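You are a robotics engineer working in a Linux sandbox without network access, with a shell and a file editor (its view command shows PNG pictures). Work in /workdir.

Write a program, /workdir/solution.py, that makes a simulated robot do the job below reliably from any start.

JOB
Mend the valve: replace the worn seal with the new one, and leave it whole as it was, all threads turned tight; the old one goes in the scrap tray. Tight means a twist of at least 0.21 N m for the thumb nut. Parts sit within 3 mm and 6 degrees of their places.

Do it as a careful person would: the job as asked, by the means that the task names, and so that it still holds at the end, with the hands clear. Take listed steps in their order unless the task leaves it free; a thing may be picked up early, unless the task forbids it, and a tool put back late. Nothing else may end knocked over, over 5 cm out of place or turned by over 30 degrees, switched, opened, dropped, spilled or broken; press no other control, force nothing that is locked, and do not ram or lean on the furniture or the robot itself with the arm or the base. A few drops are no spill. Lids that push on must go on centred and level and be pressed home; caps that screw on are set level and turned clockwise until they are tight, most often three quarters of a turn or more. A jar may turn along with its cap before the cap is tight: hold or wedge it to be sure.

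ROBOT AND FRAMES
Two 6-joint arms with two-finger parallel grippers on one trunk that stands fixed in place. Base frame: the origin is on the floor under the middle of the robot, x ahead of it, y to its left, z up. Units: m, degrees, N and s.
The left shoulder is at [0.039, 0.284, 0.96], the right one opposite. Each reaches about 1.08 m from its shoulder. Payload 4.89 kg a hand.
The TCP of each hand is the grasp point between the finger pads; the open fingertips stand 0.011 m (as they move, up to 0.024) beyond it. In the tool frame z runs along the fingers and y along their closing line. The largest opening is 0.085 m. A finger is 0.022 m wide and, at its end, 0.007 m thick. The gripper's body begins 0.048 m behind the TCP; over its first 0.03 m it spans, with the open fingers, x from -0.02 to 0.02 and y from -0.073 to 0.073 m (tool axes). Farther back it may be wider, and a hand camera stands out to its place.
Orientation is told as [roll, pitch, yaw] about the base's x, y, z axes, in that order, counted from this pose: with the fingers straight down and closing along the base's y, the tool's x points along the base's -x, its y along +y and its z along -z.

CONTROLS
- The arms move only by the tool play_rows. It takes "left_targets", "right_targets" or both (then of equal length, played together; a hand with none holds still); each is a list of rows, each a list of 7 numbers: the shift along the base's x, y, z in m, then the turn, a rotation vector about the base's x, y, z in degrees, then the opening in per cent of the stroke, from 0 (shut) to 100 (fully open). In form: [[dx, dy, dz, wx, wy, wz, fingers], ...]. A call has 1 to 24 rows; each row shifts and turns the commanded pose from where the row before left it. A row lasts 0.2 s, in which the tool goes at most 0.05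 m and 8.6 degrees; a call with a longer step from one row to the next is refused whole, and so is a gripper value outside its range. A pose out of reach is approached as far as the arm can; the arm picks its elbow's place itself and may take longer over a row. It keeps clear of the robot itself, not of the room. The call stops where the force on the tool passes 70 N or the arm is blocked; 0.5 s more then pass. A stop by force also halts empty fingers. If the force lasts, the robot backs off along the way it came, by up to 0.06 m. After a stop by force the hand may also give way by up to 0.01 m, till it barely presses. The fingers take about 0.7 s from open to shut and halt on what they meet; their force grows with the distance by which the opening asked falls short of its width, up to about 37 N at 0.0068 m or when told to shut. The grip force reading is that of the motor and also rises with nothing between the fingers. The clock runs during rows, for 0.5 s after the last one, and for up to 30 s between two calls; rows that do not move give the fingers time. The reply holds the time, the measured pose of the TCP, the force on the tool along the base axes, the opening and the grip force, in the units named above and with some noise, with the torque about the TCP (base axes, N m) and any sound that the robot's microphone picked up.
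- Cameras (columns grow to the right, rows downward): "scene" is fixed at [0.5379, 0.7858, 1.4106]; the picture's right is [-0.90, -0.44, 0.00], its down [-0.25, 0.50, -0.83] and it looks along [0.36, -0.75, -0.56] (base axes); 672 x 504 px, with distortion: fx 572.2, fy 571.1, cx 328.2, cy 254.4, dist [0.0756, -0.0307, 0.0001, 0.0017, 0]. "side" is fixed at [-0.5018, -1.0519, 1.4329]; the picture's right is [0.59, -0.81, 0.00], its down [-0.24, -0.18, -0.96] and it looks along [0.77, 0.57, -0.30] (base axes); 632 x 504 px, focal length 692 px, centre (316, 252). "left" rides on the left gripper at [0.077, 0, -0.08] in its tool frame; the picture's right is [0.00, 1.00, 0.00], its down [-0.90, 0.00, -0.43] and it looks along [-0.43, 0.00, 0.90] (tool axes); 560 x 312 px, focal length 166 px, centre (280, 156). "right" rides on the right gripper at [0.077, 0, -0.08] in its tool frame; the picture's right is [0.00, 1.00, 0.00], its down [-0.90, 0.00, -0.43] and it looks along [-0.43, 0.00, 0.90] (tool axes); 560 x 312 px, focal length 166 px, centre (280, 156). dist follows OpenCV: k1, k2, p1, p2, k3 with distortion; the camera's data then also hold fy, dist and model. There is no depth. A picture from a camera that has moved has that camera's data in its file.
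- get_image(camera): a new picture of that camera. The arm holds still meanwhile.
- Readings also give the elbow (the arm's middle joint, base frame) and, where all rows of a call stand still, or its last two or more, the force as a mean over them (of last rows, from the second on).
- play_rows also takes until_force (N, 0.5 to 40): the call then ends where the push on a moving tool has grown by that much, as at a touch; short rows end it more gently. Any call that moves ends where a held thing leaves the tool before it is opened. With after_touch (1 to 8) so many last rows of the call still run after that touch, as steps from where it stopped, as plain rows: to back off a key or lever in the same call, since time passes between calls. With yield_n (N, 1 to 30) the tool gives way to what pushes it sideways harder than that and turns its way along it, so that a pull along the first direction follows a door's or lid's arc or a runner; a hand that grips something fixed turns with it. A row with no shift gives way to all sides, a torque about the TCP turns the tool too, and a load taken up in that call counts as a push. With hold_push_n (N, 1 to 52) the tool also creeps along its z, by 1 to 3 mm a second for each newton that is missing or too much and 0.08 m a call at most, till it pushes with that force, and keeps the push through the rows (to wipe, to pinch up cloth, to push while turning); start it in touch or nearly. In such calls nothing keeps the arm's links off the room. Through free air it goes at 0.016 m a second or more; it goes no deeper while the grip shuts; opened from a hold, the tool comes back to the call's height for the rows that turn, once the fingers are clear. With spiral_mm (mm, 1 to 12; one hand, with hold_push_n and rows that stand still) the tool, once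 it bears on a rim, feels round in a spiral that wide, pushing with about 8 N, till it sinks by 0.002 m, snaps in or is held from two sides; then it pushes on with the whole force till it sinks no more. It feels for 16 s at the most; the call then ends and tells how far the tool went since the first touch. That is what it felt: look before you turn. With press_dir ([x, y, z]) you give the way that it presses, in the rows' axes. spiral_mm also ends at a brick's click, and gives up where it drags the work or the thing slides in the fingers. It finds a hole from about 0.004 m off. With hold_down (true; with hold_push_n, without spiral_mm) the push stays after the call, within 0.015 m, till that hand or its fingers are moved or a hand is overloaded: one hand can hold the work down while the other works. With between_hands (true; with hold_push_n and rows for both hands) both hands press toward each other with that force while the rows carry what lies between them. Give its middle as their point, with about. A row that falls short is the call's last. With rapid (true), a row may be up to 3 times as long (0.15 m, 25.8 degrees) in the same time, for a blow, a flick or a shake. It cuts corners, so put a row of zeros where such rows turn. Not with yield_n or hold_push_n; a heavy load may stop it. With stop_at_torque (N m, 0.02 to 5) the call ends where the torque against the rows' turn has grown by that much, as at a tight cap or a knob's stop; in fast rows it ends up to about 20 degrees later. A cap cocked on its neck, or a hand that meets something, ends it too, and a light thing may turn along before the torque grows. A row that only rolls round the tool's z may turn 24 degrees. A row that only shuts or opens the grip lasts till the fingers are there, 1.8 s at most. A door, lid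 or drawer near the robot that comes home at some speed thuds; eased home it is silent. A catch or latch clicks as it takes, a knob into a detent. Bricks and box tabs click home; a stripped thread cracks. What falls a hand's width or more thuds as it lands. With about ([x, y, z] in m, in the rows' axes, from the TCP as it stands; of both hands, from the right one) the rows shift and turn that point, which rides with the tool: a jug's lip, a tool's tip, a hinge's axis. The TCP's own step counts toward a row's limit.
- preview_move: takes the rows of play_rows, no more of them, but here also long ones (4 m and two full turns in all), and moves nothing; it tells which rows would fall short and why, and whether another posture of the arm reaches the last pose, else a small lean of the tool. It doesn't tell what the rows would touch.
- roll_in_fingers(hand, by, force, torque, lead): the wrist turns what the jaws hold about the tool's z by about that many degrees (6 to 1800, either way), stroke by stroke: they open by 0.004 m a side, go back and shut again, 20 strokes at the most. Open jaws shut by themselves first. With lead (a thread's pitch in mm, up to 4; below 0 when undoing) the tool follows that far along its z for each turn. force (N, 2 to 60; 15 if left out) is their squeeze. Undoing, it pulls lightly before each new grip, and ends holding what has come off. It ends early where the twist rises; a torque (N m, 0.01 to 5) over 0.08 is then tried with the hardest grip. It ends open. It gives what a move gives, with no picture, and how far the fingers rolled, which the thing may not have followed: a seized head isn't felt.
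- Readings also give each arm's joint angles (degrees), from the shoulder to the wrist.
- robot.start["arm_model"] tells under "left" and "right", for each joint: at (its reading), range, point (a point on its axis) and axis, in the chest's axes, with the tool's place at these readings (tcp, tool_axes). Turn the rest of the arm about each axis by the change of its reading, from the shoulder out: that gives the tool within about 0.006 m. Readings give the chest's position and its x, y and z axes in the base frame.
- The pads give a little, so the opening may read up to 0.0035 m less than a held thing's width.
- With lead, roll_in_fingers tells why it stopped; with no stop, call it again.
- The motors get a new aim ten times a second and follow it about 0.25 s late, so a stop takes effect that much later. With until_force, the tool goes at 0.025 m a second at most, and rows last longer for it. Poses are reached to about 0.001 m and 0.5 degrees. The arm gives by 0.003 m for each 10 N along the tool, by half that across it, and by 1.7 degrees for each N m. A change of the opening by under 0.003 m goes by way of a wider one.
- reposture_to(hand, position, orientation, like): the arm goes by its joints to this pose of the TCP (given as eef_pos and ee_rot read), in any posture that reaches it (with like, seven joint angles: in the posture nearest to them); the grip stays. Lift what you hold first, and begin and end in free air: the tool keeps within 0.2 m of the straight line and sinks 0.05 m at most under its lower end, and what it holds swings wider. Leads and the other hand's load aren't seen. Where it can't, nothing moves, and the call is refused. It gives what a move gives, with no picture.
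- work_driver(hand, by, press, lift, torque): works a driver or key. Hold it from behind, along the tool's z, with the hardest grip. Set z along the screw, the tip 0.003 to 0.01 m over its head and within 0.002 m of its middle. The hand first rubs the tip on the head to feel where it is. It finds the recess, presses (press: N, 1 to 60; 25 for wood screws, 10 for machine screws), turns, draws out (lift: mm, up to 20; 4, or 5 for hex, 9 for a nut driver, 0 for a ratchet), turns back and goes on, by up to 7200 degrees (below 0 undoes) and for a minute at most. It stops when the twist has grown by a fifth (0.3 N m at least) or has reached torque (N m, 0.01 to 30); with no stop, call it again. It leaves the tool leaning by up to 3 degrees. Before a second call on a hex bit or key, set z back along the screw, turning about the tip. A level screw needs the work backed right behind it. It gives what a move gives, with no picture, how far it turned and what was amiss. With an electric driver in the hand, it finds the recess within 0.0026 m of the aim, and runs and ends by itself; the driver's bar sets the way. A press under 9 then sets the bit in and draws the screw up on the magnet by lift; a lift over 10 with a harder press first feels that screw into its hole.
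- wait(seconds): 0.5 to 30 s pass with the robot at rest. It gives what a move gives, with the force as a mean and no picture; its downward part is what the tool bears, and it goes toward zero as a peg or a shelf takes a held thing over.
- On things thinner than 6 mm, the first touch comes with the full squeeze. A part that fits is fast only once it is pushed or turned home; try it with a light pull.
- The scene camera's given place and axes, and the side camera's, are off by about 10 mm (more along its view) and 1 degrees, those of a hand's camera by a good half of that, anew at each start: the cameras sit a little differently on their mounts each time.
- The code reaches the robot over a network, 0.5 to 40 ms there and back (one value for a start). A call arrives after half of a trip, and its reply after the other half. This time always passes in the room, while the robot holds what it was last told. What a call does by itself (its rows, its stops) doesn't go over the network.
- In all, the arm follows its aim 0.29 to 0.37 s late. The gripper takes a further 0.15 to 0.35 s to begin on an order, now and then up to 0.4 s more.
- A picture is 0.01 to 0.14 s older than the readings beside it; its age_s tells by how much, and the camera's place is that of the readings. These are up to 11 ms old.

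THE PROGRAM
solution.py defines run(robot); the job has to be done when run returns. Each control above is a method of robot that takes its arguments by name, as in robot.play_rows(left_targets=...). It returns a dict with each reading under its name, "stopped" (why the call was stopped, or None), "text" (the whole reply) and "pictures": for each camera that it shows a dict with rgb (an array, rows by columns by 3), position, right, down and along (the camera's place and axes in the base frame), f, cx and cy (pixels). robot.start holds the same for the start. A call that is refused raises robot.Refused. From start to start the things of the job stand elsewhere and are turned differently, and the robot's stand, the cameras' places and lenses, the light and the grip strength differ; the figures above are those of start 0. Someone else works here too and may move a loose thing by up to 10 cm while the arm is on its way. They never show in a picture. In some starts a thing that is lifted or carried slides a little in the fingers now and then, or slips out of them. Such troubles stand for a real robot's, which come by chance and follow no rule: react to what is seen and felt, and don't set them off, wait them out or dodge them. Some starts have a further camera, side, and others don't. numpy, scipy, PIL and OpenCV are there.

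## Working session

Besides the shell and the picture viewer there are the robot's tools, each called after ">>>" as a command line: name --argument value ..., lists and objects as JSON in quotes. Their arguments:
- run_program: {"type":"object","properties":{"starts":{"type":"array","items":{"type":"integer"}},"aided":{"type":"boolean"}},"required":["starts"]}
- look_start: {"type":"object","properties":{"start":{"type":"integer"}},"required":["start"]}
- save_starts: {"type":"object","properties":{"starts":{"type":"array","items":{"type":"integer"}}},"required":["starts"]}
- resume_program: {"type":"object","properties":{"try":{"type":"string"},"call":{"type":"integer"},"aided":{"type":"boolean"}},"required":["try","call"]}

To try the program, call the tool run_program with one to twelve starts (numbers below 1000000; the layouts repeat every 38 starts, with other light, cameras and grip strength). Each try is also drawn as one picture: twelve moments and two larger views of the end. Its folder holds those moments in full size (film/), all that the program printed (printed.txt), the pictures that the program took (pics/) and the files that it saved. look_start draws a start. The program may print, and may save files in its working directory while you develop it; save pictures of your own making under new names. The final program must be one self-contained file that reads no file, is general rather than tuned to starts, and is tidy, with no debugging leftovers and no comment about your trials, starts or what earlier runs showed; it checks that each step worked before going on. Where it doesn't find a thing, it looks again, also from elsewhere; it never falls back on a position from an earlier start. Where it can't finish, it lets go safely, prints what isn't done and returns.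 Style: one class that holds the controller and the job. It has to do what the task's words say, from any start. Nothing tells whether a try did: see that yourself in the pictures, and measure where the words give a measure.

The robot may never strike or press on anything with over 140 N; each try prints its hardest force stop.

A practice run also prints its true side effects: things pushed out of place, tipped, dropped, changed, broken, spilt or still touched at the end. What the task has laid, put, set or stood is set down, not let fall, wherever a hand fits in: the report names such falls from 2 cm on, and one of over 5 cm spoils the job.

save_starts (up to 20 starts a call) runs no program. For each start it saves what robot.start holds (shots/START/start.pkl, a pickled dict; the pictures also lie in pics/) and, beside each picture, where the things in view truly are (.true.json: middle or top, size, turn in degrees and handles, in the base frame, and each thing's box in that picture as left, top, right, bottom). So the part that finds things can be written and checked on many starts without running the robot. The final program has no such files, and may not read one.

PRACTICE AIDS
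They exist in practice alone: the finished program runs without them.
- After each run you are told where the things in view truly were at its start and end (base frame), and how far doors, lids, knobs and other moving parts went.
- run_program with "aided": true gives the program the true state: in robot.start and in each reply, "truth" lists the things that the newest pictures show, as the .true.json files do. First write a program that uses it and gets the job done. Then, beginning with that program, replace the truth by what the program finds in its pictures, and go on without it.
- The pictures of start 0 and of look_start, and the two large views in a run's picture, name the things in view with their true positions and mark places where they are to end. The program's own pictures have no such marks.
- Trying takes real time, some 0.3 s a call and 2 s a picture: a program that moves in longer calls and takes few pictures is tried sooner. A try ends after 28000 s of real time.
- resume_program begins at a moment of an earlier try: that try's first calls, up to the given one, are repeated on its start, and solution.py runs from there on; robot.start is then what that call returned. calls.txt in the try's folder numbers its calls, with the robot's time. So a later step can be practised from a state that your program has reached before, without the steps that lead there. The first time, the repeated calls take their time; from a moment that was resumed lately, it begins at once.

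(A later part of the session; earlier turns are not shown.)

>>> run_program --starts '[1,8,0,2,3,4,5,6,7,9]' --aided true

```text
start 1: the program ran to its end; ended at 1870 s after 1085 calls; force stops 0; side effects: valve handle on the floor; picture: runs/023_start1/film.png
truly, at the start (base frame, m): new seal middle [0.846, 0.307, 0.75], turned -158.0 degrees; valve cover middle [0.75, -0.05, 0.854], turned -90.0 degrees; valve handle middle [0.722, -0.05, 0.886], turned -90.0 degrees; thumb nut middle [0.75, 0.03, 0.857], turned -90.0 degrees; thumb nut middle [0.75, -0.13, 0.857], turned -90.0 degrees; scrap tray top [1.04, -0.38, 0.744], turned -90.0 degrees
truly, at the end (base frame, m): new seal middle [0.847, 0.307, 0.75], turned -158.0 degrees; valve rotor middle [0.75, -0.05, 0.855], turned -90.0 degrees; valve cover middle [0.75, -0.05, 0.854], turned -90.0 degrees; valve handle middle [0.524, -0.368, 0.011], turned 29.0 degrees; thumb nut middle [0.75, 0.03, 0.857], turned -90.0 degrees; thumb nut middle [0.75, -0.13, 0.857], turned -90.0 degrees; scrap tray top [1.04, -0.38, 0.744], turned -90.0 degrees
Trouble: the handle lies on its side.
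Trouble: the left hand was stopped (stopped in row 4 (left hand): the held thing left the tool; the commanded pose is now the measured one).
Trouble: the handle lies on its side.
Trouble: the handle is not to be seen.
Trouble: the handle lies on its side.
Trouble: the handle is not to be seen.
Trouble: the handle is not to be seen.
Trouble: the handle is not to be seen.
Trouble: the handle is not to be seen.
Trouble: the handle is not to be seen.
Trouble: the handle is not to be seen.
time 1869.5 pictures 287

start 8: the program ran to its end; ended at 1465 s after 884 calls; force stops 0; side effects: valve handle on the floor; picture: runs/023_start8/film.png
truly, at the start (base frame, m): new seal middle [0.91, 0.356, 0.75], turned -41.0 degrees; valve cover middle [0.75, -0.05, 0.854], turned -90.0 degrees; valve handle middle [0.722, -0.05, 0.886], turned -90.0 degrees; thumb nut middle [0.75, 0.03, 0.857], turned -90.0 degrees; thumb nut middle [0.75, -0.13, 0.857], turned -90.0 degrees; scrap tray top [1.04, -0.38, 0.744], turned -90.0 degrees
truly, at the end (base frame, m): new seal middle [0.91, 0.356, 0.75], turned -41.0 degrees; valve rotor middle [0.749, -0.05, 0.855], turned -90.0 degrees; valve cover middle [0.75, -0.05, 0.854], turned -90.0 degrees; valve handle middle [0.404, 0.267, 0.011], turned -52.0 degrees; thumb nut middle [0.75, 0.03, 0.857], turned -90.0 degrees; thumb nut middle [0.75, -0.13, 0.857], turned -90.0 degrees; scrap tray top [1.04, -0.38, 0.744], turned -90.0 degrees; scrap tray middle [1.04, -0.38, 0.752], turned -90.0 degrees
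Trouble: the handle lies on its side.
Trouble: the handle lies on its side.
Trouble: the handle is not to be seen.
Trouble: the handle is not to be seen.
Trouble: the handle is not to be seen.
Trouble: the handle is not to be seen.
Trouble: the handle is not to be seen.
Trouble: the handle is not to be seen.
time 1465.4 pictures 214

start 0: the program ran to its end; ended at 976 s after 549 calls; force stops 0; side effects: valve scrap was pushed out of place; valve scrap was dropped, not set down; picture: runs/023_start0/film.png
truly, at the start (base frame, m): new seal middle [0.906, 0.36, 0.75], turned 47.0 degrees; valve cover middle [0.75, -0.1, 0.854], turned -90.0 degrees; valve handle middle [0.722, -0.1, 0.886], turned -90.0 degrees; thumb nut middle [0.75, -0.02, 0.857], turned -90.0 degrees; thumb nut middle [0.75, -0.18, 0.857], turned -90.0 degrees; scrap tray top [1.04, -0.43, 0.744], turned -90.0 degrees
truly, at the end (base frame, m): new seal middle [0.906, 0.36, 0.75], turned 47.0 degrees; valve rotor middle [0.751, -0.356, 0.767], turned 90.0 degrees; valve cover middle [0.75, -0.6, 0.754], turned -90.0 degrees; valve handle middle [0.782, 0.18, 0.751], turned -90.0 degrees; thumb nut middle [0.85, 0.101, 0.748], turned -129.0 degrees; thumb nut middle [0.851, -0.297, 0.748], turned -161.0 degrees; worn seal middle [0.75, -0.099, 0.822], turned -96.0 degrees; scrap tray top [0.894, -0.548, 0.744], turned -151.0 degrees; leaflet middle [1.159, -0.106, 0.873], turned -96.0 degrees
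Trouble: the cover has slipped out of the fingers.
Trouble: the fingers did not close on the rotor.
Trouble: the fingers did not close on the rotor.
Trouble: the fingers did not close on the rotor.
Trouble: the fingers did not close on the rotor.
Trouble: the fingers did not close on the rotor.
Trouble: the fingers did not close on the rotor.
time 975.6 pictures 66

start 2: the program ran to its end; ended at 721 s after 417 calls; force stops 0; side effects: valve cover on the floor; picture: runs/023_start2/film.png
truly, at the start (base frame, m): new seal middle [0.947, 0.36, 0.75], turned -137.0 degrees; valve cover middle [0.75, 0.0, 0.854], turned -90.0 degrees; valve handle middle [0.722, 0.0, 0.886], turned -90.0 degrees; thumb nut middle [0.75, 0.08, 0.857], turned -90.0 degrees; thumb nut middle [0.75, -0.08, 0.857], turned -90.0 degrees; scrap tray top [1.04, -0.33, 0.744], turned -90.0 degrees
truly, at the end (base frame, m): new seal middle [0.947, 0.36, 0.75], turned -137.0 degrees; valve rotor middle [0.749, 0.0, 0.855], turned -90.0 degrees; valve cover middle [0.766, -0.413, 0.014], turned 22.0 degrees; valve handle middle [0.782, 0.281, 0.751], turned -90.0 degrees; thumb nut middle [0.85, 0.2, 0.748], turned 178.0 degrees; thumb nut middle [0.851, -0.203, 0.748], turned -177.0 degrees; scrap tray top [1.04, -0.33, 0.744], turned -90.0 degrees
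Trouble: the cover is not to be seen.
Trouble: the cover is not to be seen.
Trouble: the cover is not to be seen.
Trouble: the cover is not to be seen.
Trouble: the cover is not to be seen.
Trouble: the cover is not to be seen.
time 721.1 pictures 93

start 3: the program ran to its end; ended at 1042 s after 631 calls; force stops 0; side effects: none; picture: runs/023_start3/film.png
truly, at the start (base frame, m): new seal middle [0.971, 0.446, 0.75], turned -67.0 degrees; valve cover middle [0.8, 0.05, 0.854], turned -90.0 degrees; valve handle middle [0.772, 0.05, 0.886], turned -90.0 degrees; thumb nut middle [0.8, 0.13, 0.857], turned -90.0 degrees; thumb nut middle [0.8, -0.03, 0.857], turned -90.0 degrees; scrap tray top [1.09, -0.28, 0.744], turned -90.0 degrees
truly, at the end (base frame, m): new seal middle [0.8, 0.05, 0.822], turned -149.0 degrees; valve rotor middle [0.799, -0.271, 0.777], turned -62.0 degrees; valve cover middle [0.8, -0.451, 0.754], turned -90.0 degrees; valve handle middle [0.83, 0.33, 0.751], turned -90.0 degrees; thumb nut middle [0.898, 0.249, 0.748], turned 158.0 degrees; thumb nut middle [0.899, -0.151, 0.748], turned 156.0 degrees; worn seal middle [1.082, -0.28, 0.754], turned -150.0 degrees; scrap tray top [1.09, -0.281, 0.744], turned -90.0 degrees; leaflet middle [1.177, 0.064, 0.873], turned -96.0 degrees
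Trouble: the fingers did not close on the rotor.
Trouble: the fingers did not close on the rotor.
time 1041.7 pictures 81

start 4: the program ran to its end; ended at 440 s after 245 calls; force stops 0; side effects: valve rotor on the floor; picture: runs/023_start4/film.png
truly, at the start (base frame, m): new seal middle [0.789, 0.326, 0.75], turned 95.0 degrees; valve cover middle [0.75, 0.0, 0.854], turned -90.0 degrees; valve handle middle [0.722, 0.0, 0.886], turned -90.0 degrees; thumb nut middle [0.75, 0.08, 0.857], turned -90.0 degrees; thumb nut middle [0.75, -0.08, 0.857], turned -90.0 degrees; scrap tray top [1.04, -0.33, 0.744], turned -90.0 degrees
truly, at the end (base frame, m): new seal middle [0.789, 0.326, 0.75], turned 95.0 degrees; valve cover middle [0.749, -0.501, 0.754], turned -90.0 degrees; valve handle middle [0.783, 0.219, 0.751], turned -90.0 degrees; thumb nut middle [0.69, 0.259, 0.748], turned -148.0 degrees; thumb nut middle [0.85, -0.201, 0.748], turned -159.0 degrees; worn seal middle [0.75, 0.0, 0.822], turned -90.0 degrees; scrap tray top [1.04, -0.33, 0.744], turned -90.0 degrees
Trouble: the right hand does not get at the rotor.
Trouble: the left hand does not get at the rotor.
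Trouble: the right hand does not get at the rotor.
Trouble: the left hand does not get at the rotor.
Trouble: the right hand does not get at the rotor.
Trouble: the left hand does not get at the rotor.
time 440.4 pictures 34

start 5: the program ran to its end; ended at 1250 s after 709 calls; force stops 0; side effects: none; picture: runs/023_start5/film.png
truly, at the start (base frame, m): new seal middle [0.864, 0.19, 0.75], turned 112.0 degrees; valve cover middle [0.75, -0.1, 0.854], turned -90.0 degrees; valve handle middle [0.722, -0.1, 0.886], turned -90.0 degrees; thumb nut middle [0.75, -0.02, 0.857], turned -90.0 degrees; thumb nut middle [0.75, -0.18, 0.857], turned -90.0 degrees; scrap tray top [1.04, -0.43, 0.744], turned -90.0 degrees
truly, at the end (base frame, m): new seal middle [0.751, -0.1, 0.822], turned 30.0 degrees; valve rotor middle [0.71, -0.561, 0.777], turned -90.0 degrees; valve cover middle [0.751, -0.386, 0.754], turned -90.0 degrees; valve handle middle [0.72, 0.18, 0.751], turned -90.0 degrees; thumb nut middle [0.808, 0.099, 0.748], turned -141.0 degrees; thumb nut middle [0.857, -0.306, 0.748], turned -132.0 degrees; worn seal middle [1.031, -0.432, 0.754], turned -30.0 degrees; scrap tray top [1.039, -0.431, 0.744], turned -90.0 degrees; leaflet middle [1.136, -0.061, 0.873], turned -85.0 degrees
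Trouble: the cover has slipped out of the fingers.
Trouble: the right hand was stopped (stopped in row 8 (right hand): the held thing left the tool; the commanded pose is now the measured one).
Trouble: the worn seal has slipped out of the fingers.
time 1249.7 pictures 99

start 6: the program ran to its end; ended at 917 s after 523 calls; force stops 0; side effects: none; picture: runs/023_start6/film.png
truly, at the start (base frame, m): new seal middle [0.874, 0.455, 0.75], turned 40.0 degrees; valve cover middle [0.8, 0.1, 0.854], turned -90.0 degrees; valve handle middle [0.772, 0.1, 0.886], turned -90.0 degrees; thumb nut middle [0.8, 0.18, 0.857], turned -90.0 degrees; thumb nut middle [0.8, 0.02, 0.857], turned -90.0 degrees; scrap tray top [1.09, -0.23, 0.744], turned -90.0 degrees
truly, at the end (base frame, m): new seal middle [0.801, 0.101, 0.822], turned -34.0 degrees; valve rotor middle [0.801, -0.155, 0.777], turned -90.0 degrees; valve cover middle [0.8, -0.401, 0.754], turned -90.0 degrees; valve handle middle [0.834, 0.345, 0.751], turned -96.0 degrees; thumb nut middle [0.78, 0.401, 0.748], turned -56.0 degrees; thumb nut middle [0.901, -0.1, 0.748], turned 112.0 degrees; worn seal middle [1.084, -0.229, 0.754], turned 90.0 degrees; scrap tray top [1.09, -0.23, 0.744], turned -90.0 degrees; leaflet middle [1.159, 0.225, 0.873], turned -99.0 degrees
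Trouble: the rotor has slipped out of the fingers.
time 917.4 pictures 64

start 7: the program ran to its end; ended at 748 s after 417 calls; force stops 0; side effects: none; picture: runs/023_start7/film.png
truly, at the start (base frame, m): new seal middle [0.874, 0.293, 0.75], turned 3.0 degrees; valve rotor middle [0.8, 0.1, 0.855], turned -90.0 degrees; valve cover middle [0.8, 0.1, 0.854], turned -90.0 degrees; valve handle middle [0.772, 0.1, 0.886], turned -90.0 degrees; thumb nut middle [0.8, 0.18, 0.857], turned -90.0 degrees; thumb nut middle [0.8, 0.02, 0.857], turned -90.0 degrees; scrap tray top [1.09, -0.23, 0.744], turned -90.0 degrees
truly, at the end (base frame, m): new seal middle [0.874, 0.293, 0.75], turned 3.0 degrees; valve rotor middle [0.803, -0.165, 0.767], turned 91.0 degrees; valve cover middle [0.8, -0.4, 0.754], turned -90.0 degrees; valve handle middle [0.832, 0.4, 0.751], turned -90.0 degrees; thumb nut middle [0.78, 0.339, 0.748], turned -139.0 degrees; thumb nut middle [0.9, -0.1, 0.748], turned -171.0 degrees; worn seal middle [0.8, 0.1, 0.822], turned -90.0 degrees; scrap tray top [1.09, -0.23, 0.744], turned -90.0 degrees
Trouble: the right hand does not get at the rotor.
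Trouble: the left hand does not get at the rotor.
Trouble: the right hand does not get at the rotor.
Trouble: the left hand does not get at the rotor.
Trouble: the right hand does not get at the rotor.
Trouble: the left hand does not get at the rotor.
time 747.8 pictures 51

start 9: the program ran to its end; ended at 795 s after 452 calls; force stops 0; side effects: none; picture: runs/023_start9/film.png
truly, at the start (base frame, m): new seal middle [0.85, 0.244, 0.75], turned 28.0 degrees; valve cover middle [0.75, 0.0, 0.854], turned -90.0 degrees; valve handle middle [0.722, 0.0, 0.886], turned -90.0 degrees; thumb nut middle [0.75, 0.08, 0.857], turned -90.0 degrees; thumb nut middle [0.75, -0.08, 0.857], turned -90.0 degrees; scrap tray top [1.04, -0.33, 0.744], turned -90.0 degrees
truly, at the end (base frame, m): new seal middle [0.75, -0.001, 0.822], turned 150.0 degrees; valve rotor middle [0.75, -0.32, 0.777], turned -91.0 degrees; valve cover middle [0.749, -0.5, 0.754], turned -90.0 degrees; valve handle middle [0.742, 0.319, 0.751], turned -92.0 degrees; thumb nut middle [0.737, 0.224, 0.748], turned 114.0 degrees; thumb nut middle [0.85, -0.201, 0.748], turned 31.0 degrees; worn seal middle [1.03, -0.33, 0.754], turned 90.0 degrees; scrap tray top [1.04, -0.331, 0.744], turned -90.0 degrees; leaflet middle [1.145, 0.032, 0.873], turned -77.0 degrees
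time 794.8 pictures 63
```

```bash
cd /workdir; for s in 0 3 4 7; do echo == $s; grep -E "note|PRINT|OTHER|NO |DROP|RESULT" runs/023_start$s/log.txt | awk '/DROP/{f=1} f' | cut -c1-200 | head -40; done
```

```text
== 0
  370.7  DROP cover near [   3.4 -100.8   68.4    0.     0.     0. ]
  386.0     note cover   [ 228.5 -153.5  -71.    25.6  178.2   -0. ] truth centre [ 228.9 -153.7  -85.3] yaw -16 tilt 180 snap
  386.0     reaches  NO [  -0.  -538.8   73.6   50.5   50.5  -79.3]
  386.0    plan cover  OTHER grasp [ 201.3 -245.8  -65.8   50.5   37.8  -97.1] end [   0.  -500.   -12.2  -41.4   71.7 -102.4] hand [ -32.8 -481.1   76.4  -14.4  -53.7  -27.6]
  429.0    note cover   [ 228.1 -153.3  -71.    25.1  178.2   -0. ] truth centre [ 228.9 -153.7  -85.3] yaw -16 tilt 180 snap
  458.9  PRINT Trouble: the cover has slipped out of the fingers.
  475.1     note cover   [  29.7 -263.2  -71.  -109.8  142.6    0. ] truth centre [  29.9 -263.7  -85.3] yaw 255 tilt 180 snap
  475.1     reaches  NO [   0.  -538.8   73.6   50.5   50.5  -79.3]
  475.1    plan cover  OTHER grasp [ -61.1 -239.2  -63.9   -5.8  -44.7  -14. ] end [   0.  -500.   -12.2   23.6   88.2  125.9] hand [ -19.4 -533.6   73.6   66.8   38.6 -104.8]
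  511.5    note cover   [  29.4 -263.6  -71.  -109.9  142.5    0. ] truth centre [  29.9 -263.7  -85.3] yaw 255 tilt 180 snap
  567.9     note cover   [ -12.  -514.9 -100.     0.     0.   -29.3] truth yaw -29 tilt 0 err [ 0.1 -0.1 -0.7] snap
  596.2    note cover   [ -11.9 -514.9 -100.     0.     0.   -29.1] truth yaw -29 tilt 0 err [ 0.2 -0.2 -0.7] snap
  632.3   note cover   [ 0.8  0.5  0.   0.   0.  -0.1] truth yaw 0 tilt 0 err [-0.   0.2 -0.7] snap
  632.3  RESULT cover near True
  633.4   note cover   [ 0.9  0.5  0.   0.   0.  -0.1] truth yaw 0 tilt 0 err [ 0.   0.2 -0.7] snap
  645.6  DROP cover near [   2.6 -114.4   68.9   -0.2   -0.1    0. ]
  661.0     note cover   [  92.3 -230.9  -71.   -92.   154.7    0. ] truth centre [  91.9 -230.7  -85.3] yaw 241 tilt 180 snap
  661.0     reaches  NO [   0.  -538.8   73.6   50.5   50.5  -79.3]
  661.0    plan cover  OTHER grasp [   9.8 -186.1  -63.9  -11.2  -44.   -27. ] end [   0.  -500.   -12.2   23.6   88.2  125.9] hand [ -19.4 -533.6   73.6   66.8   38.6 -104.8]
  696.1    note cover   [  92.1 -230.8  -71.   -92.   154.7    0. ] truth centre [  91.9 -230.7  -85.3] yaw 241 tilt 180 snap
  753.3     note cover   [  -9.  -514.2 -100.     0.     0.   -29.5] truth yaw -29 tilt 0 err [ 0.1  0.5 -0.7] snap
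  780.8    note cover   [  -9.5 -514.3 -100.     0.     0.   -29.4] truth yaw -29 tilt 0 err [-0.4  0.4 -0.7] snap
  814.9   note cover   [ 0.3  0.3  0.   0.   0.  -0.3] truth yaw 0 tilt 0 err [ 0.4  0.  -0.7] snap
  814.9  RESULT cover near True
  816.8    note cover   [ 0.   0.2  0.   0.   0.  -0.4] truth yaw 0 tilt 0 err [ 0.2 -0.1 -0.7] snap
  842.7   note cover   [   0.4 -499.6 -100.     0.     0.     0.2] truth yaw 0 tilt 0 err [ 0.5  0.1 -0.7] snap
  849.6   note rotor   [  0.6   0.7 -23.    0.    0.   -7. ] truth yaw 0 tilt 0 err [ 0.8  0.4 -0.7] snap
  861.7  DROP rotor near [  -0.8 -133.    41.2    0.     0.     0.2]
  881.0     note rotor   [ -1.3  -0.4 -39.2  -0.3  -0.6 -45.1] truth centre [   0.9 -255.7  -72.3] yaw 180 tilt 131 FREE
  912.4    note rotor   [ -1.    0.5 -38.2  -0.5  -0.4  45.4]  FREE
  916.6    note rotor   [ -0.2   1.4 -39.    0.   -0.4 -44.6] truth centre [   0.9 -255.7  -72.3] yaw 180 tilt 131 FREE
  926.4  PRINT Trouble: the fingers did not close on the rotor.
  927.5    note rotor   [ -0.7   0.8 -38.9   0.4  -0.1 -44.9] truth centre [   0.9 -255.7  -72.3] yaw 180 tilt 131 FREE
  936.9  PRINT Trouble: the fingers did not close on the rotor.
  938.0    note rotor   [ -0.8   1.1 -38.2   0.7   0.  -44.6] truth centre [   0.9 -255.7  -72.3] yaw 180 tilt 131 FREE
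  946.0  PRINT Trouble: the fingers did not close on the rotor.
  947.1    note rotor   [ -0.7   1.2 -37.8   1.4   0.3 -44.1] truth centre [   0.9 -255.7  -72.3] yaw 180 tilt 131 FREE
  956.2  PRINT Trouble: the fingers did not close on the rotor.
  957.4    note rotor   [ -1.3   1.3 -37.5   0.9   0.6 -44.3] truth centre [   0.9 -255.7  -72.3] yaw 180 tilt 131 FREE
  967.1  PRINT Trouble: the fingers did not close on the rotor.
== 3
  404.6  DROP rotor near [ -0.6 -61.3  42.7  -0.3  -0.3   0.1]
  421.3     note rotor   [ -0.7  -0.5 -17.5   1.3  -0.9  42. ] truth yaw -7 tilt 0 err [-0.5 -0.9  4.8] FREE
  421.3     reaches  NO [ 0.   0.  60.9  0.   0.   0. ]
  449.6    note rotor   [ -0.4   1.4 -18.7   1.2  -0.6  39.5] truth yaw -7 tilt 0 err [-0.2  1.   3.7] FREE
  458.4  PRINT Trouble: the fingers did not close on the rotor.
  458.4     reaches  NO [-0.7 -0.5 65.2  1.2 -0.6 39.5]
  459.5    note rotor   [  1.3   1.6 -23.    0.    0.   37.3] truth yaw -7 tilt 0 err [ 1.6  1.2 -0.7] snap
  469.3  PRINT Trouble: the fingers did not close on the rotor.
  469.3   note rotor   [  1.5   1.5 -23.    0.    0.   35.9] truth yaw -7 tilt 0 err [ 1.7  1.2 -0.7] snap
  469.3  RESULT rotor near True
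  469.3    reaches  NO [ 1.5  1.5 60.9  0.   0.  35.9]
  470.6   note rotor   [  1.5   1.4 -23.    0.    0.   41.7] truth yaw -7 tilt 0 err [ 1.8  1.  -0.7] snap
  480.2  DROP FAILED the fingers did not close on the rotor
  480.2   note rotor   [  1.2   1.8 -23.    0.    0.   42. ] truth yaw -7 tilt 0 err [ 1.4  1.5 -0.7] snap
  480.2  RESULT rotor near True
  480.2     reaches  NO [ 1.2  1.8 60.9  0.   0.  42. ]
  481.5    note rotor   [  1.2   1.4 -23.    0.    0.   47.5] truth yaw -7 tilt 0 err [ 1.4  1.  -0.7] snap
  481.5     reaches  NO [  1.2   1.4  60.9   0.    0.  -42.5]
  485.5    note rotor   [  1.4  -0.7 -23.    0.    0.  -37.6] truth yaw -7 tilt 0 err [ 1.6 -1.1 -0.7] snap
  506.5   note rotor   [  -0.7 -320.9 -100.     0.     0.     0. ] truth yaw 28 tilt 0 err [ 0.1 -0.3 -0.7] snap
  514.8   note worn seal   [  0.4   0.3 -28.    0.    0.    0.4] truth yaw 0 tilt 0 err [ 0.6 -0.  -0.7] snap
  526.0  DROP worn seal near [  -5.2 -104.6   39.9    0.    -0.1    0.1]
  548.5     note worn seal   [ -51.5 -187.4  -80.   -28.8  177.7    0. ] truth centre [ -50.9 -187.7  -89.3] yaw -42 tilt 180 snap
  548.5    plan worn seal  OTHER grasp [ -75.9 -232.4  -63.3   -4.5  -44.8  -11. ] end [ -40.  -200.   -50.2  -41.4  -71.7 -102.4] hand [ -89.  -220.8  -42.    50.5   50.5  -79.3]
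  571.1    note worn seal   [ -50.7 -187.7  -80.   -28.6  177.7    0. ] truth centre [ -50.9 -187.7  -89.3] yaw -42 tilt 180 snap
  614.1     note worn seal   [ -45.6 -266.   -85.4  -10.6  -11.5  -30.2] truth centre [ -46.8 -263.7  -75.3] yaw -31 tilt 16 FREE
  614.1     reaches  NO [ 281.6 -329.3  -65.1    0.     0.     0. ]
  614.1     reaches  NO [ 276.1 -329.3  -63.     0.   -15.     0. ]
  614.1     reaches  NO [ 272.7 -329.3  -62.6    0.   -25.     0. ]
  639.2    note worn seal   [ -45.3 -266.2  -85.8  -14.9   -4.4   29.6] truth centre [ -46.8 -263.7  -75.3] yaw -31 tilt 16 FREE
  659.4   note worn seal   [ 282.  -329.3  -95.5    0.1    0.1    0.3] truth yaw -60 tilt 0 err [-0.3 -0.1 -0.1] FREE
  664.8  RESULT worn seal near True
  668.8    reaches  NO [171.3 396.4 -69.5  -0.   -0.1  23.3]
  677.0   note new seal   [ 171.7  396.7 -100.     0.     0.    23.2] truth yaw 23 tilt 0 err [ 0.2  0.6 -0.9] snap
  692.7  DROP new seal near [-4.2 97.1 41.1 -0.2 -0.1 -0.1]
  708.7     note new seal   [-36.5 176.3 -80.   23.2 178.5  -0. ] truth centre [-36.9 176.4 -89.1] yaw 225 tilt 180 snap
  708.7     reaches  NO [-32.1 422.5 -42.  -33.9  58.7  53.2]
  708.7     reaches  NO [-32.1 422.5 -42.  -33.9  58.7  53.2]
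  708.7     reaches  NO [-32.1 337.5 -42.   33.9  58.7 -53.2]
  708.7    plan new seal  OTHER grasp [-63.7 219.7 -63.3   6.  -44.7  14.4] end [  0.  380.  -50.2  41.4 -71.7 102.4] hand [-49.  400.8 -42.  -50.5  50.5  79.3]
== 4
  393.5  DROP rotor near [  -5.1 -116.2   41.2    0.1    0.1   -0. ]
  411.9     note rotor   [  -1.2    0.1  -11.4  -20.6 -170.8    5.9]  FREE
  411.9  PRINT Trouble: the right hand does not get at the rotor.
  440.4  PRINT Trouble: the left hand does not get at the rotor.
  440.4  PRINT Trouble: the right hand does not get at the rotor.
  440.4  PRINT Trouble: the left hand does not get at the rotor.
  440.4  PRINT Trouble: the right hand does not get at the rotor.
  440.4  PRINT Trouble: the left hand does not get at the rotor.
  440.4  RESULT rotor near False
  440.4  PRINT time 440.4 pictures 34
== 7
  368.3  DROP cover near [   0.4 -111.9   69.2   -0.1    0.1   -0.1]
  382.7     note cover   [ -63.4 -218.9  -71.    12.2  179.6   -0. ] truth centre [ -63.3 -218.7  -85.7] yaw 172 tilt 180 snap
  382.7    plan cover  OTHER grasp [ -76.4 -314.3  -65.8   46.5   40.6  -89.4] end [   0.  -500.   -12.2  -54.3   54.3  -77.6] hand [ -37.8 -500.    76.4   -0.   -55.     0. ]
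  421.5    note cover   [ -63.7 -219.1  -71.    12.4  179.6   -0. ] truth centre [ -63.3 -218.7  -85.7] yaw 172 tilt 180 snap
  477.4     note cover   [ -55.3 -503.5 -100.    -0.    -0.   -91.6] truth yaw 88 tilt 0 err [ 0.1  0.2 -0.3] snap
  477.4     reaches  NO [ 0.   0.  35.2  0.   0.   0. ]
  512.9    note cover   [ -55.2 -503.  -100.     0.     0.    88.6] truth yaw 88 tilt 0 err [ 0.2  0.7 -0.3] snap
  552.1   note cover   [ 1.3 -0.5  0.   0.   0.   0.2] truth yaw -0 tilt 0 err [ 0.4 -0.8 -0.3] snap
  552.1  RESULT cover near True
  552.1    reaches  NO [ 1.3 -0.5 35.2  0.   0.   0.2]
  553.2   note cover   [ 1.3 -0.6  0.   0.   0.   0.2] truth yaw -0 tilt 0 err [ 0.5 -0.8 -0.3] snap
  567.0  DROP cover near [ -0.1 -93.1  70.8   0.1  -0.   -0.2]
  583.6     note cover   [ -83.  -118.7  -89.3    8.4   -4.3   43.6] truth yaw 44 tilt 9 err [ 0.2  2.  17.5] FREE
  583.6     reaches  NO [ 0.   0.  35.2  0.   0.   0. ]
  617.4    note cover   [ -83.1 -118.8  -89.3    8.5   -4.1   43.7] truth yaw 44 tilt 9 err [ 0.1  1.9 17.4] FREE
  650.8   note cover   [-0.5 -0.3  0.   0.   0.   0.4] truth yaw -0 tilt 0 err [ 0.6 -0.6 -0.3] snap
  650.8  RESULT cover near True
  650.8     reaches  NO [-0.5 -0.3 35.2  0.   0.   0.4]
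  651.9    note cover   [-0.5 -0.4  0.   0.   0.   0.4] truth yaw -0 tilt 0 err [ 0.6 -0.7 -0.3] snap
  678.1   note cover   [   0.1 -499.9 -100.     0.     0.     0.2] truth yaw -0 tilt 0 err [ 0.5 -0.2 -0.3] snap
  678.1    reaches  NO [ 0.   0.  60.9  0.   0.   0. ]
  685.2   note rotor   [ -0.3  -0.  -23.    0.    0.    0.4] truth yaw -0 tilt 0 err [-0.2 -0.3 -0.3] snap
  698.0  DROP rotor near [  -0.2 -112.6   40.8    0.     0.1   -0.3]
  717.2     note rotor   [  -2.6   -0.6   -6.5  -21.7 -168.7    7.4] truth centre [   2.7 -264.7  -72.7] yaw 181 tilt 131 FREE
  717.2  PRINT Trouble: the right hand does not get at the rotor.
  747.8  PRINT Trouble: the left hand does not get at the rotor.
  747.8  PRINT Trouble: the right hand does not get at the rotor.
  747.8  PRINT Trouble: the left hand does not get at the rotor.
  747.8  PRINT Trouble: the right hand does not get at the rotor.
  747.8  PRINT Trouble: the left hand does not get at the rotor.
  747.8  RESULT rotor near False
  747.8  PRINT time 747.8 pictures 51
```

```bash
cd /workdir && awk '$1>385 && $1<476' runs/023_start0/log.txt | cut -c1-230 | head -50; grep -E "recognise grey" runs/023_start{0,4,7}/log.txt | awk '$2>400' | cut -c1-220 | tail -30
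```

```text
  386.0     play  15  r [  49.7 -133.9  178.6   10.6  -34.4  -33.8] F[-0.9, -0.6, 0.9] T[-0.04, 0.0, -0.01] op 85.0/0  
  386.0     LOOK 30
  386.0     recognise blue [ 228.3 -153.5  -70.9  -25.9 -178.     0.3] {1: (0.82, 0.99), 0: (0.69, 0.99)} n71 3.2s
  386.0     note cover   [ 228.5 -153.5  -71.    25.6  178.2   -0. ] truth centre [ 228.9 -153.7  -85.3] yaw -16 tilt 180 snap
  386.0   > pick cover 
  386.0     reaches  NO [  -0.  -538.8   73.6   50.5   50.5  -79.3]
  386.0    plan cover  OTHER grasp [ 201.3 -245.8  -65.8   50.5   37.8  -97.1] end [   0.  -500.   -12.2  -41.4   71.7 -102.4] hand [ -32.8 -481.1   76.4  -14.4  -53.7  -27.6]
  410.7    play  1  r [  49.6 -134.   178.6   10.5  -34.4  -33.9] F[-0.1, -0.4, 0.1] T[0.0, 0.0, 0.02] op 47.0/0  
  415.8    play  22  r [  51.  -306.   109.7   51.    37.4  -96.8] F[-0.7, 0.4, 0.2] T[-0.02, -0.04, 0.01] op 47.0/0  
  418.0    play  4  r [ 183.9 -306.1  110.1   50.6   38.   -97.1] F[-1.2, 0.1, 0.6] T[0.01, 0.02, 0.01] op 47.0/0  
  420.3    play  4  r [ 182.1 -304.9  -22.    50.6   38.   -97.1] F[-0.2, 1.6, -0.2] T[0.01, 0.02, -0.03] op 47.0/0  
  421.7    play  4  r [ 183.6 -302.8  110.    50.5   37.9  -97.3] F[0.0, 0.8, 0.4] T[0.04, 0.0, -0.01] op 47.0/0  
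  423.1    play  4  r [  49.9 -304.5  108.9   50.9   37.8  -97.2] F[0.0, -0.3, 0.2] T[0.01, -0.03, 0.03] op 47.0/0  
  428.2    play  22  r [  49.2 -154.3  121.9   -0.5   -0.3    0.3] F[0.2, 0.0, 0.1] T[0.02, -0.03, 0.03] op 47.0/0  
  429.0    play  1  r [  50.4 -153.5  119.    -0.    -0.1   -0.2] F[0.7, 0.9, -0.6] T[0.0, 0.01, -0.01] op 47.0/0  
  429.0    LOOK 31
  429.0    recognise blue [ 228.4 -153.4  -71.4  -25.1 -178.     0.1] {1: (0.85, 0.99)} n1 0.0s
  429.0    note cover   [ 228.1 -153.3  -71.    25.1  178.2   -0. ] truth centre [ 228.9 -153.7  -85.3] yaw -16 tilt 180 snap
  434.1    play  22  r [  50.1 -305.1  110.7   50.6   38.3  -96.9] F[-0.4, 0.0, 0.5] T[0.03, 0.0, 0.02] op 47.0/0  
  435.7    play  4  r [ 185.6 -304.3  108.6   50.7   37.7  -97. ] F[0.5, -0.7, -0.4] T[0.0, 0.03, 0.0] op 47.0/0  
  437.1    play  4  r [ 181.8 -305.7  -22.3   50.8   37.6  -97.2] F[-0.7, 1.1, 0.8] T[-0.02, -0.03, -0.03] op 47.0/0  
  439.8    play  10 {'until_force': 8} r [ 196.  -266.4  -49.4   50.    37.9  -97. ] F[0.2, -1.0, -0.2] T[-0.01, 0.0, 0.01] op 47.0/0  
  441.6    play  6 {'until_force': 6} r [ 200.9 -245.9  -64.8   50.5   37.7  -96.7] F[-0.4, -0.4, -0.2] T[-0.01, -0.01, -0.02] op 47.0/0  
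  442.4    play  1  r [ 201.  -245.7  -65.4   50.5   38.4  -96.3] F[-0.3, 0.1, 0.7] T[-0.02, 0.01, 0.0] op 47.0/0  
  448.0    play  1  r [ 201.8 -245.7  -65.2   50.4   38.3  -96.4] F[0.7, 0.8, 3.2] T[0.05, -0.19, -0.04] op 29.3/36  
  449.2    play  3 {'until_force': 20} r [ 201.3 -245.5  -55.    50.2   37.7  -97.1] F[0.0, 0.4, -2.2] T[-0.02, 0.07, 0.0] op 29.3/37  
  449.2   > set_down cover 
  451.2    play  7  r [ 201.8 -244.8  216.1   50.    37.8  -97.1] F[0.6, 0.1, -4.2] T[-0.05, 0.09, 0.02] op 28.8/37  
  452.7    play  4  r [  50.  -247.2  217.4   50.1   37.8  -97.1] F[0.6, -1.0, -2.6] T[-0.01, 0.09, 0.0] op 28.3/37  
  458.9    play  25  r [ -31.5 -481.7  220.2  -14.2  -53.2  -27.6] F[0.4, 0.6, 0.0] T[-0.01, 0.03, 0.02] op 0.0/30  
  458.9  PRINT Trouble: the cover has slipped out of the fingers.
  460.1  play  1  r [ -31.5 -481.9  219.8  -14.5  -53.5  -27.5] F[0.8, -0.1, -0.2] T[-0.03, -0.02, -0.04] op 20.1/0  
  461.9  play  6  r [ -86.5 -451.8  262.4  -14.6  -53.6  -27.6] F[-0.3, -0.8, 0.6] T[0.04, 0.03, 0.0] op 20.1/0  
  461.9  > put_in cover
  461.9   > search cover
  465.0    play  12  r [   1.7 -499.7  118.6    0.2    0.     0. ] F[-0.2, 0.0, -0.5] T[-0.04, -0.05, 0.0] op 20.1/0  
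  466.8    play  1  r [   1.5 -499.7  119.     0.3    0.     0. ] F[-0.8, 0.0, 0.2] T[0.02, 0.01, 0.02] op 85.3/0  
  466.8    LOOK 32
  466.8    recognise blue [  29.2 -263.5  -70.2   89.6  156.1    0. ] {1: (0.71, 0.94), 0: (0.4, -1)} n8 0.2s
  466.8    > inspect cover 
  469.4     play  6  r [  30.  -285.1  109.1   -0.3    0.4   34.8] F[0.3, -0.6, -0.3] T[0.0, 0.01, 0.02] op 85.3/0  
  470.4     play  2  r [  29.1 -280.7   34.6    0.4   -0.2   35.2] F[-0.1, -0.7, 0.3] T[0.01, 0.0, 0.0] op 85.3/0  
  470.4     LOOK 33
  471.5     play  2  r [  30.2 -281.   110.9    0.4   -0.2   35.2] F[-0.2, 0.4, 0.6] T[0.02, 0.02, -0.04] op 85.3/0  
  474.1     play  10  r [  28.3 -244.6  109.8    0.     0.   -35. ] F[-0.4, 0.2, 0.6] T[0.0, -0.01, 0.0] op 85.3/0  
  475.1     play  2  r [  27.9 -242.8   33.5    0.     0.   -34.9] F[-0.2, -0.6, -0.1] T[-0.01, -0.02, 0.0] op 85.3/0  
  475.1     LOOK 34
  475.1     recognise blue [  29.5 -263.2  -70.5 -109.7  142.4   -0.1] {1: (0.85, 1.0), 0: (0.7, 1.0)} n71 3.6s
  475.1     note cover   [  29.7 -263.2  -71.  -109.8  142.6    0. ] truth centre [  29.9 -263.7  -85.3] yaw 255 tilt 180 snap
  475.1   > pick cover 
runs/023_start0/log.txt:  849.6   recognise grey [  0.4  -0.1 -23.8  -0.3  -0.   -5.2] {0: (0.81, 1.0)} n1 0.0s
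runs/023_start0/log.txt:  867.6    recognise grey [ -5.8  -7.9 -31.   -1.3  -3.9  29. ] {0: (0.67, 0.86)} n240 5.4s
runs/023_start0/log.txt:  881.0     recognise grey [ -1.3  -0.4 -39.2  -0.3  -0.6 -45.1] {0: (0.68, 0.85), 1: (0.62, 0.83)} n191 6.5s
runs/023_start0/log.txt:  912.4    recognise grey [ -1.    0.5 -38.2  -0.5  -0.4  45.4] {0: (0.73, 0.84)} n1 0.0s
runs/023_start0/log.txt:  916.6    recognise grey [ -0.2   1.4 -39.    0.   -0.4 -44.6] {0: (0.65, 0.82)} n1 0.0s
runs/023_start0/log.txt:  927.5    recognise grey [ -0.7   0.8 -38.9   0.4  -0.1 -44.9] {0: (0.61, 0.82)} n1 0.0s
runs/023_start0/log.txt:  938.0    recognise grey [ -0.8   1.1 -38.2   0.7   0.  -44.6] {0: (0.62, 0.83)} n1 0.0s
runs/023_start0/log.txt:  947.1    recognise grey [ -0.7   1.2 -37.8   1.4   0.3 -44.1] {0: (0.71, 0.83)} n1 0.0s
runs/023_start0/log.txt:  957.4    recognise grey [ -1.3   1.3 -37.5   0.9   0.6 -44.3] {0: (0.65, 0.84)} n1 0.0s
runs/023_start0/log.txt:  968.3    recognise grey [ -1.2   1.6 -38.    1.1   0.7 -43.9] {0: (0.69, 0.83)} n1 0.0s
runs/023_start4/log.txt:  411.9     recognise grey [  -1.2    0.1  -11.4  -20.6 -170.8    5.9] {1: (0.58, 0.95), 0: (0.54, -1)} n191 5.5s
runs/023_start7/log.txt:  685.2   recognise grey [ -0.2  -0.2 -23.1   0.2  -0.1   0.4] {0: (0.75, 0.99)} n1 0.0s
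runs/023_start7/log.txt:  704.2    recognise grey [ -5.6  -7.4 -31.4   1.2  -0.8  -0.3] {0: (0.68, 0.85)} n234 4.3s
runs/023_start7/log.txt:  717.2     recognise grey [  -2.6   -0.6   -6.5  -21.7 -168.7    7.4] {1: (0.66, 0.91), 0: (0.65, 0.85)} n191 6.3s
```

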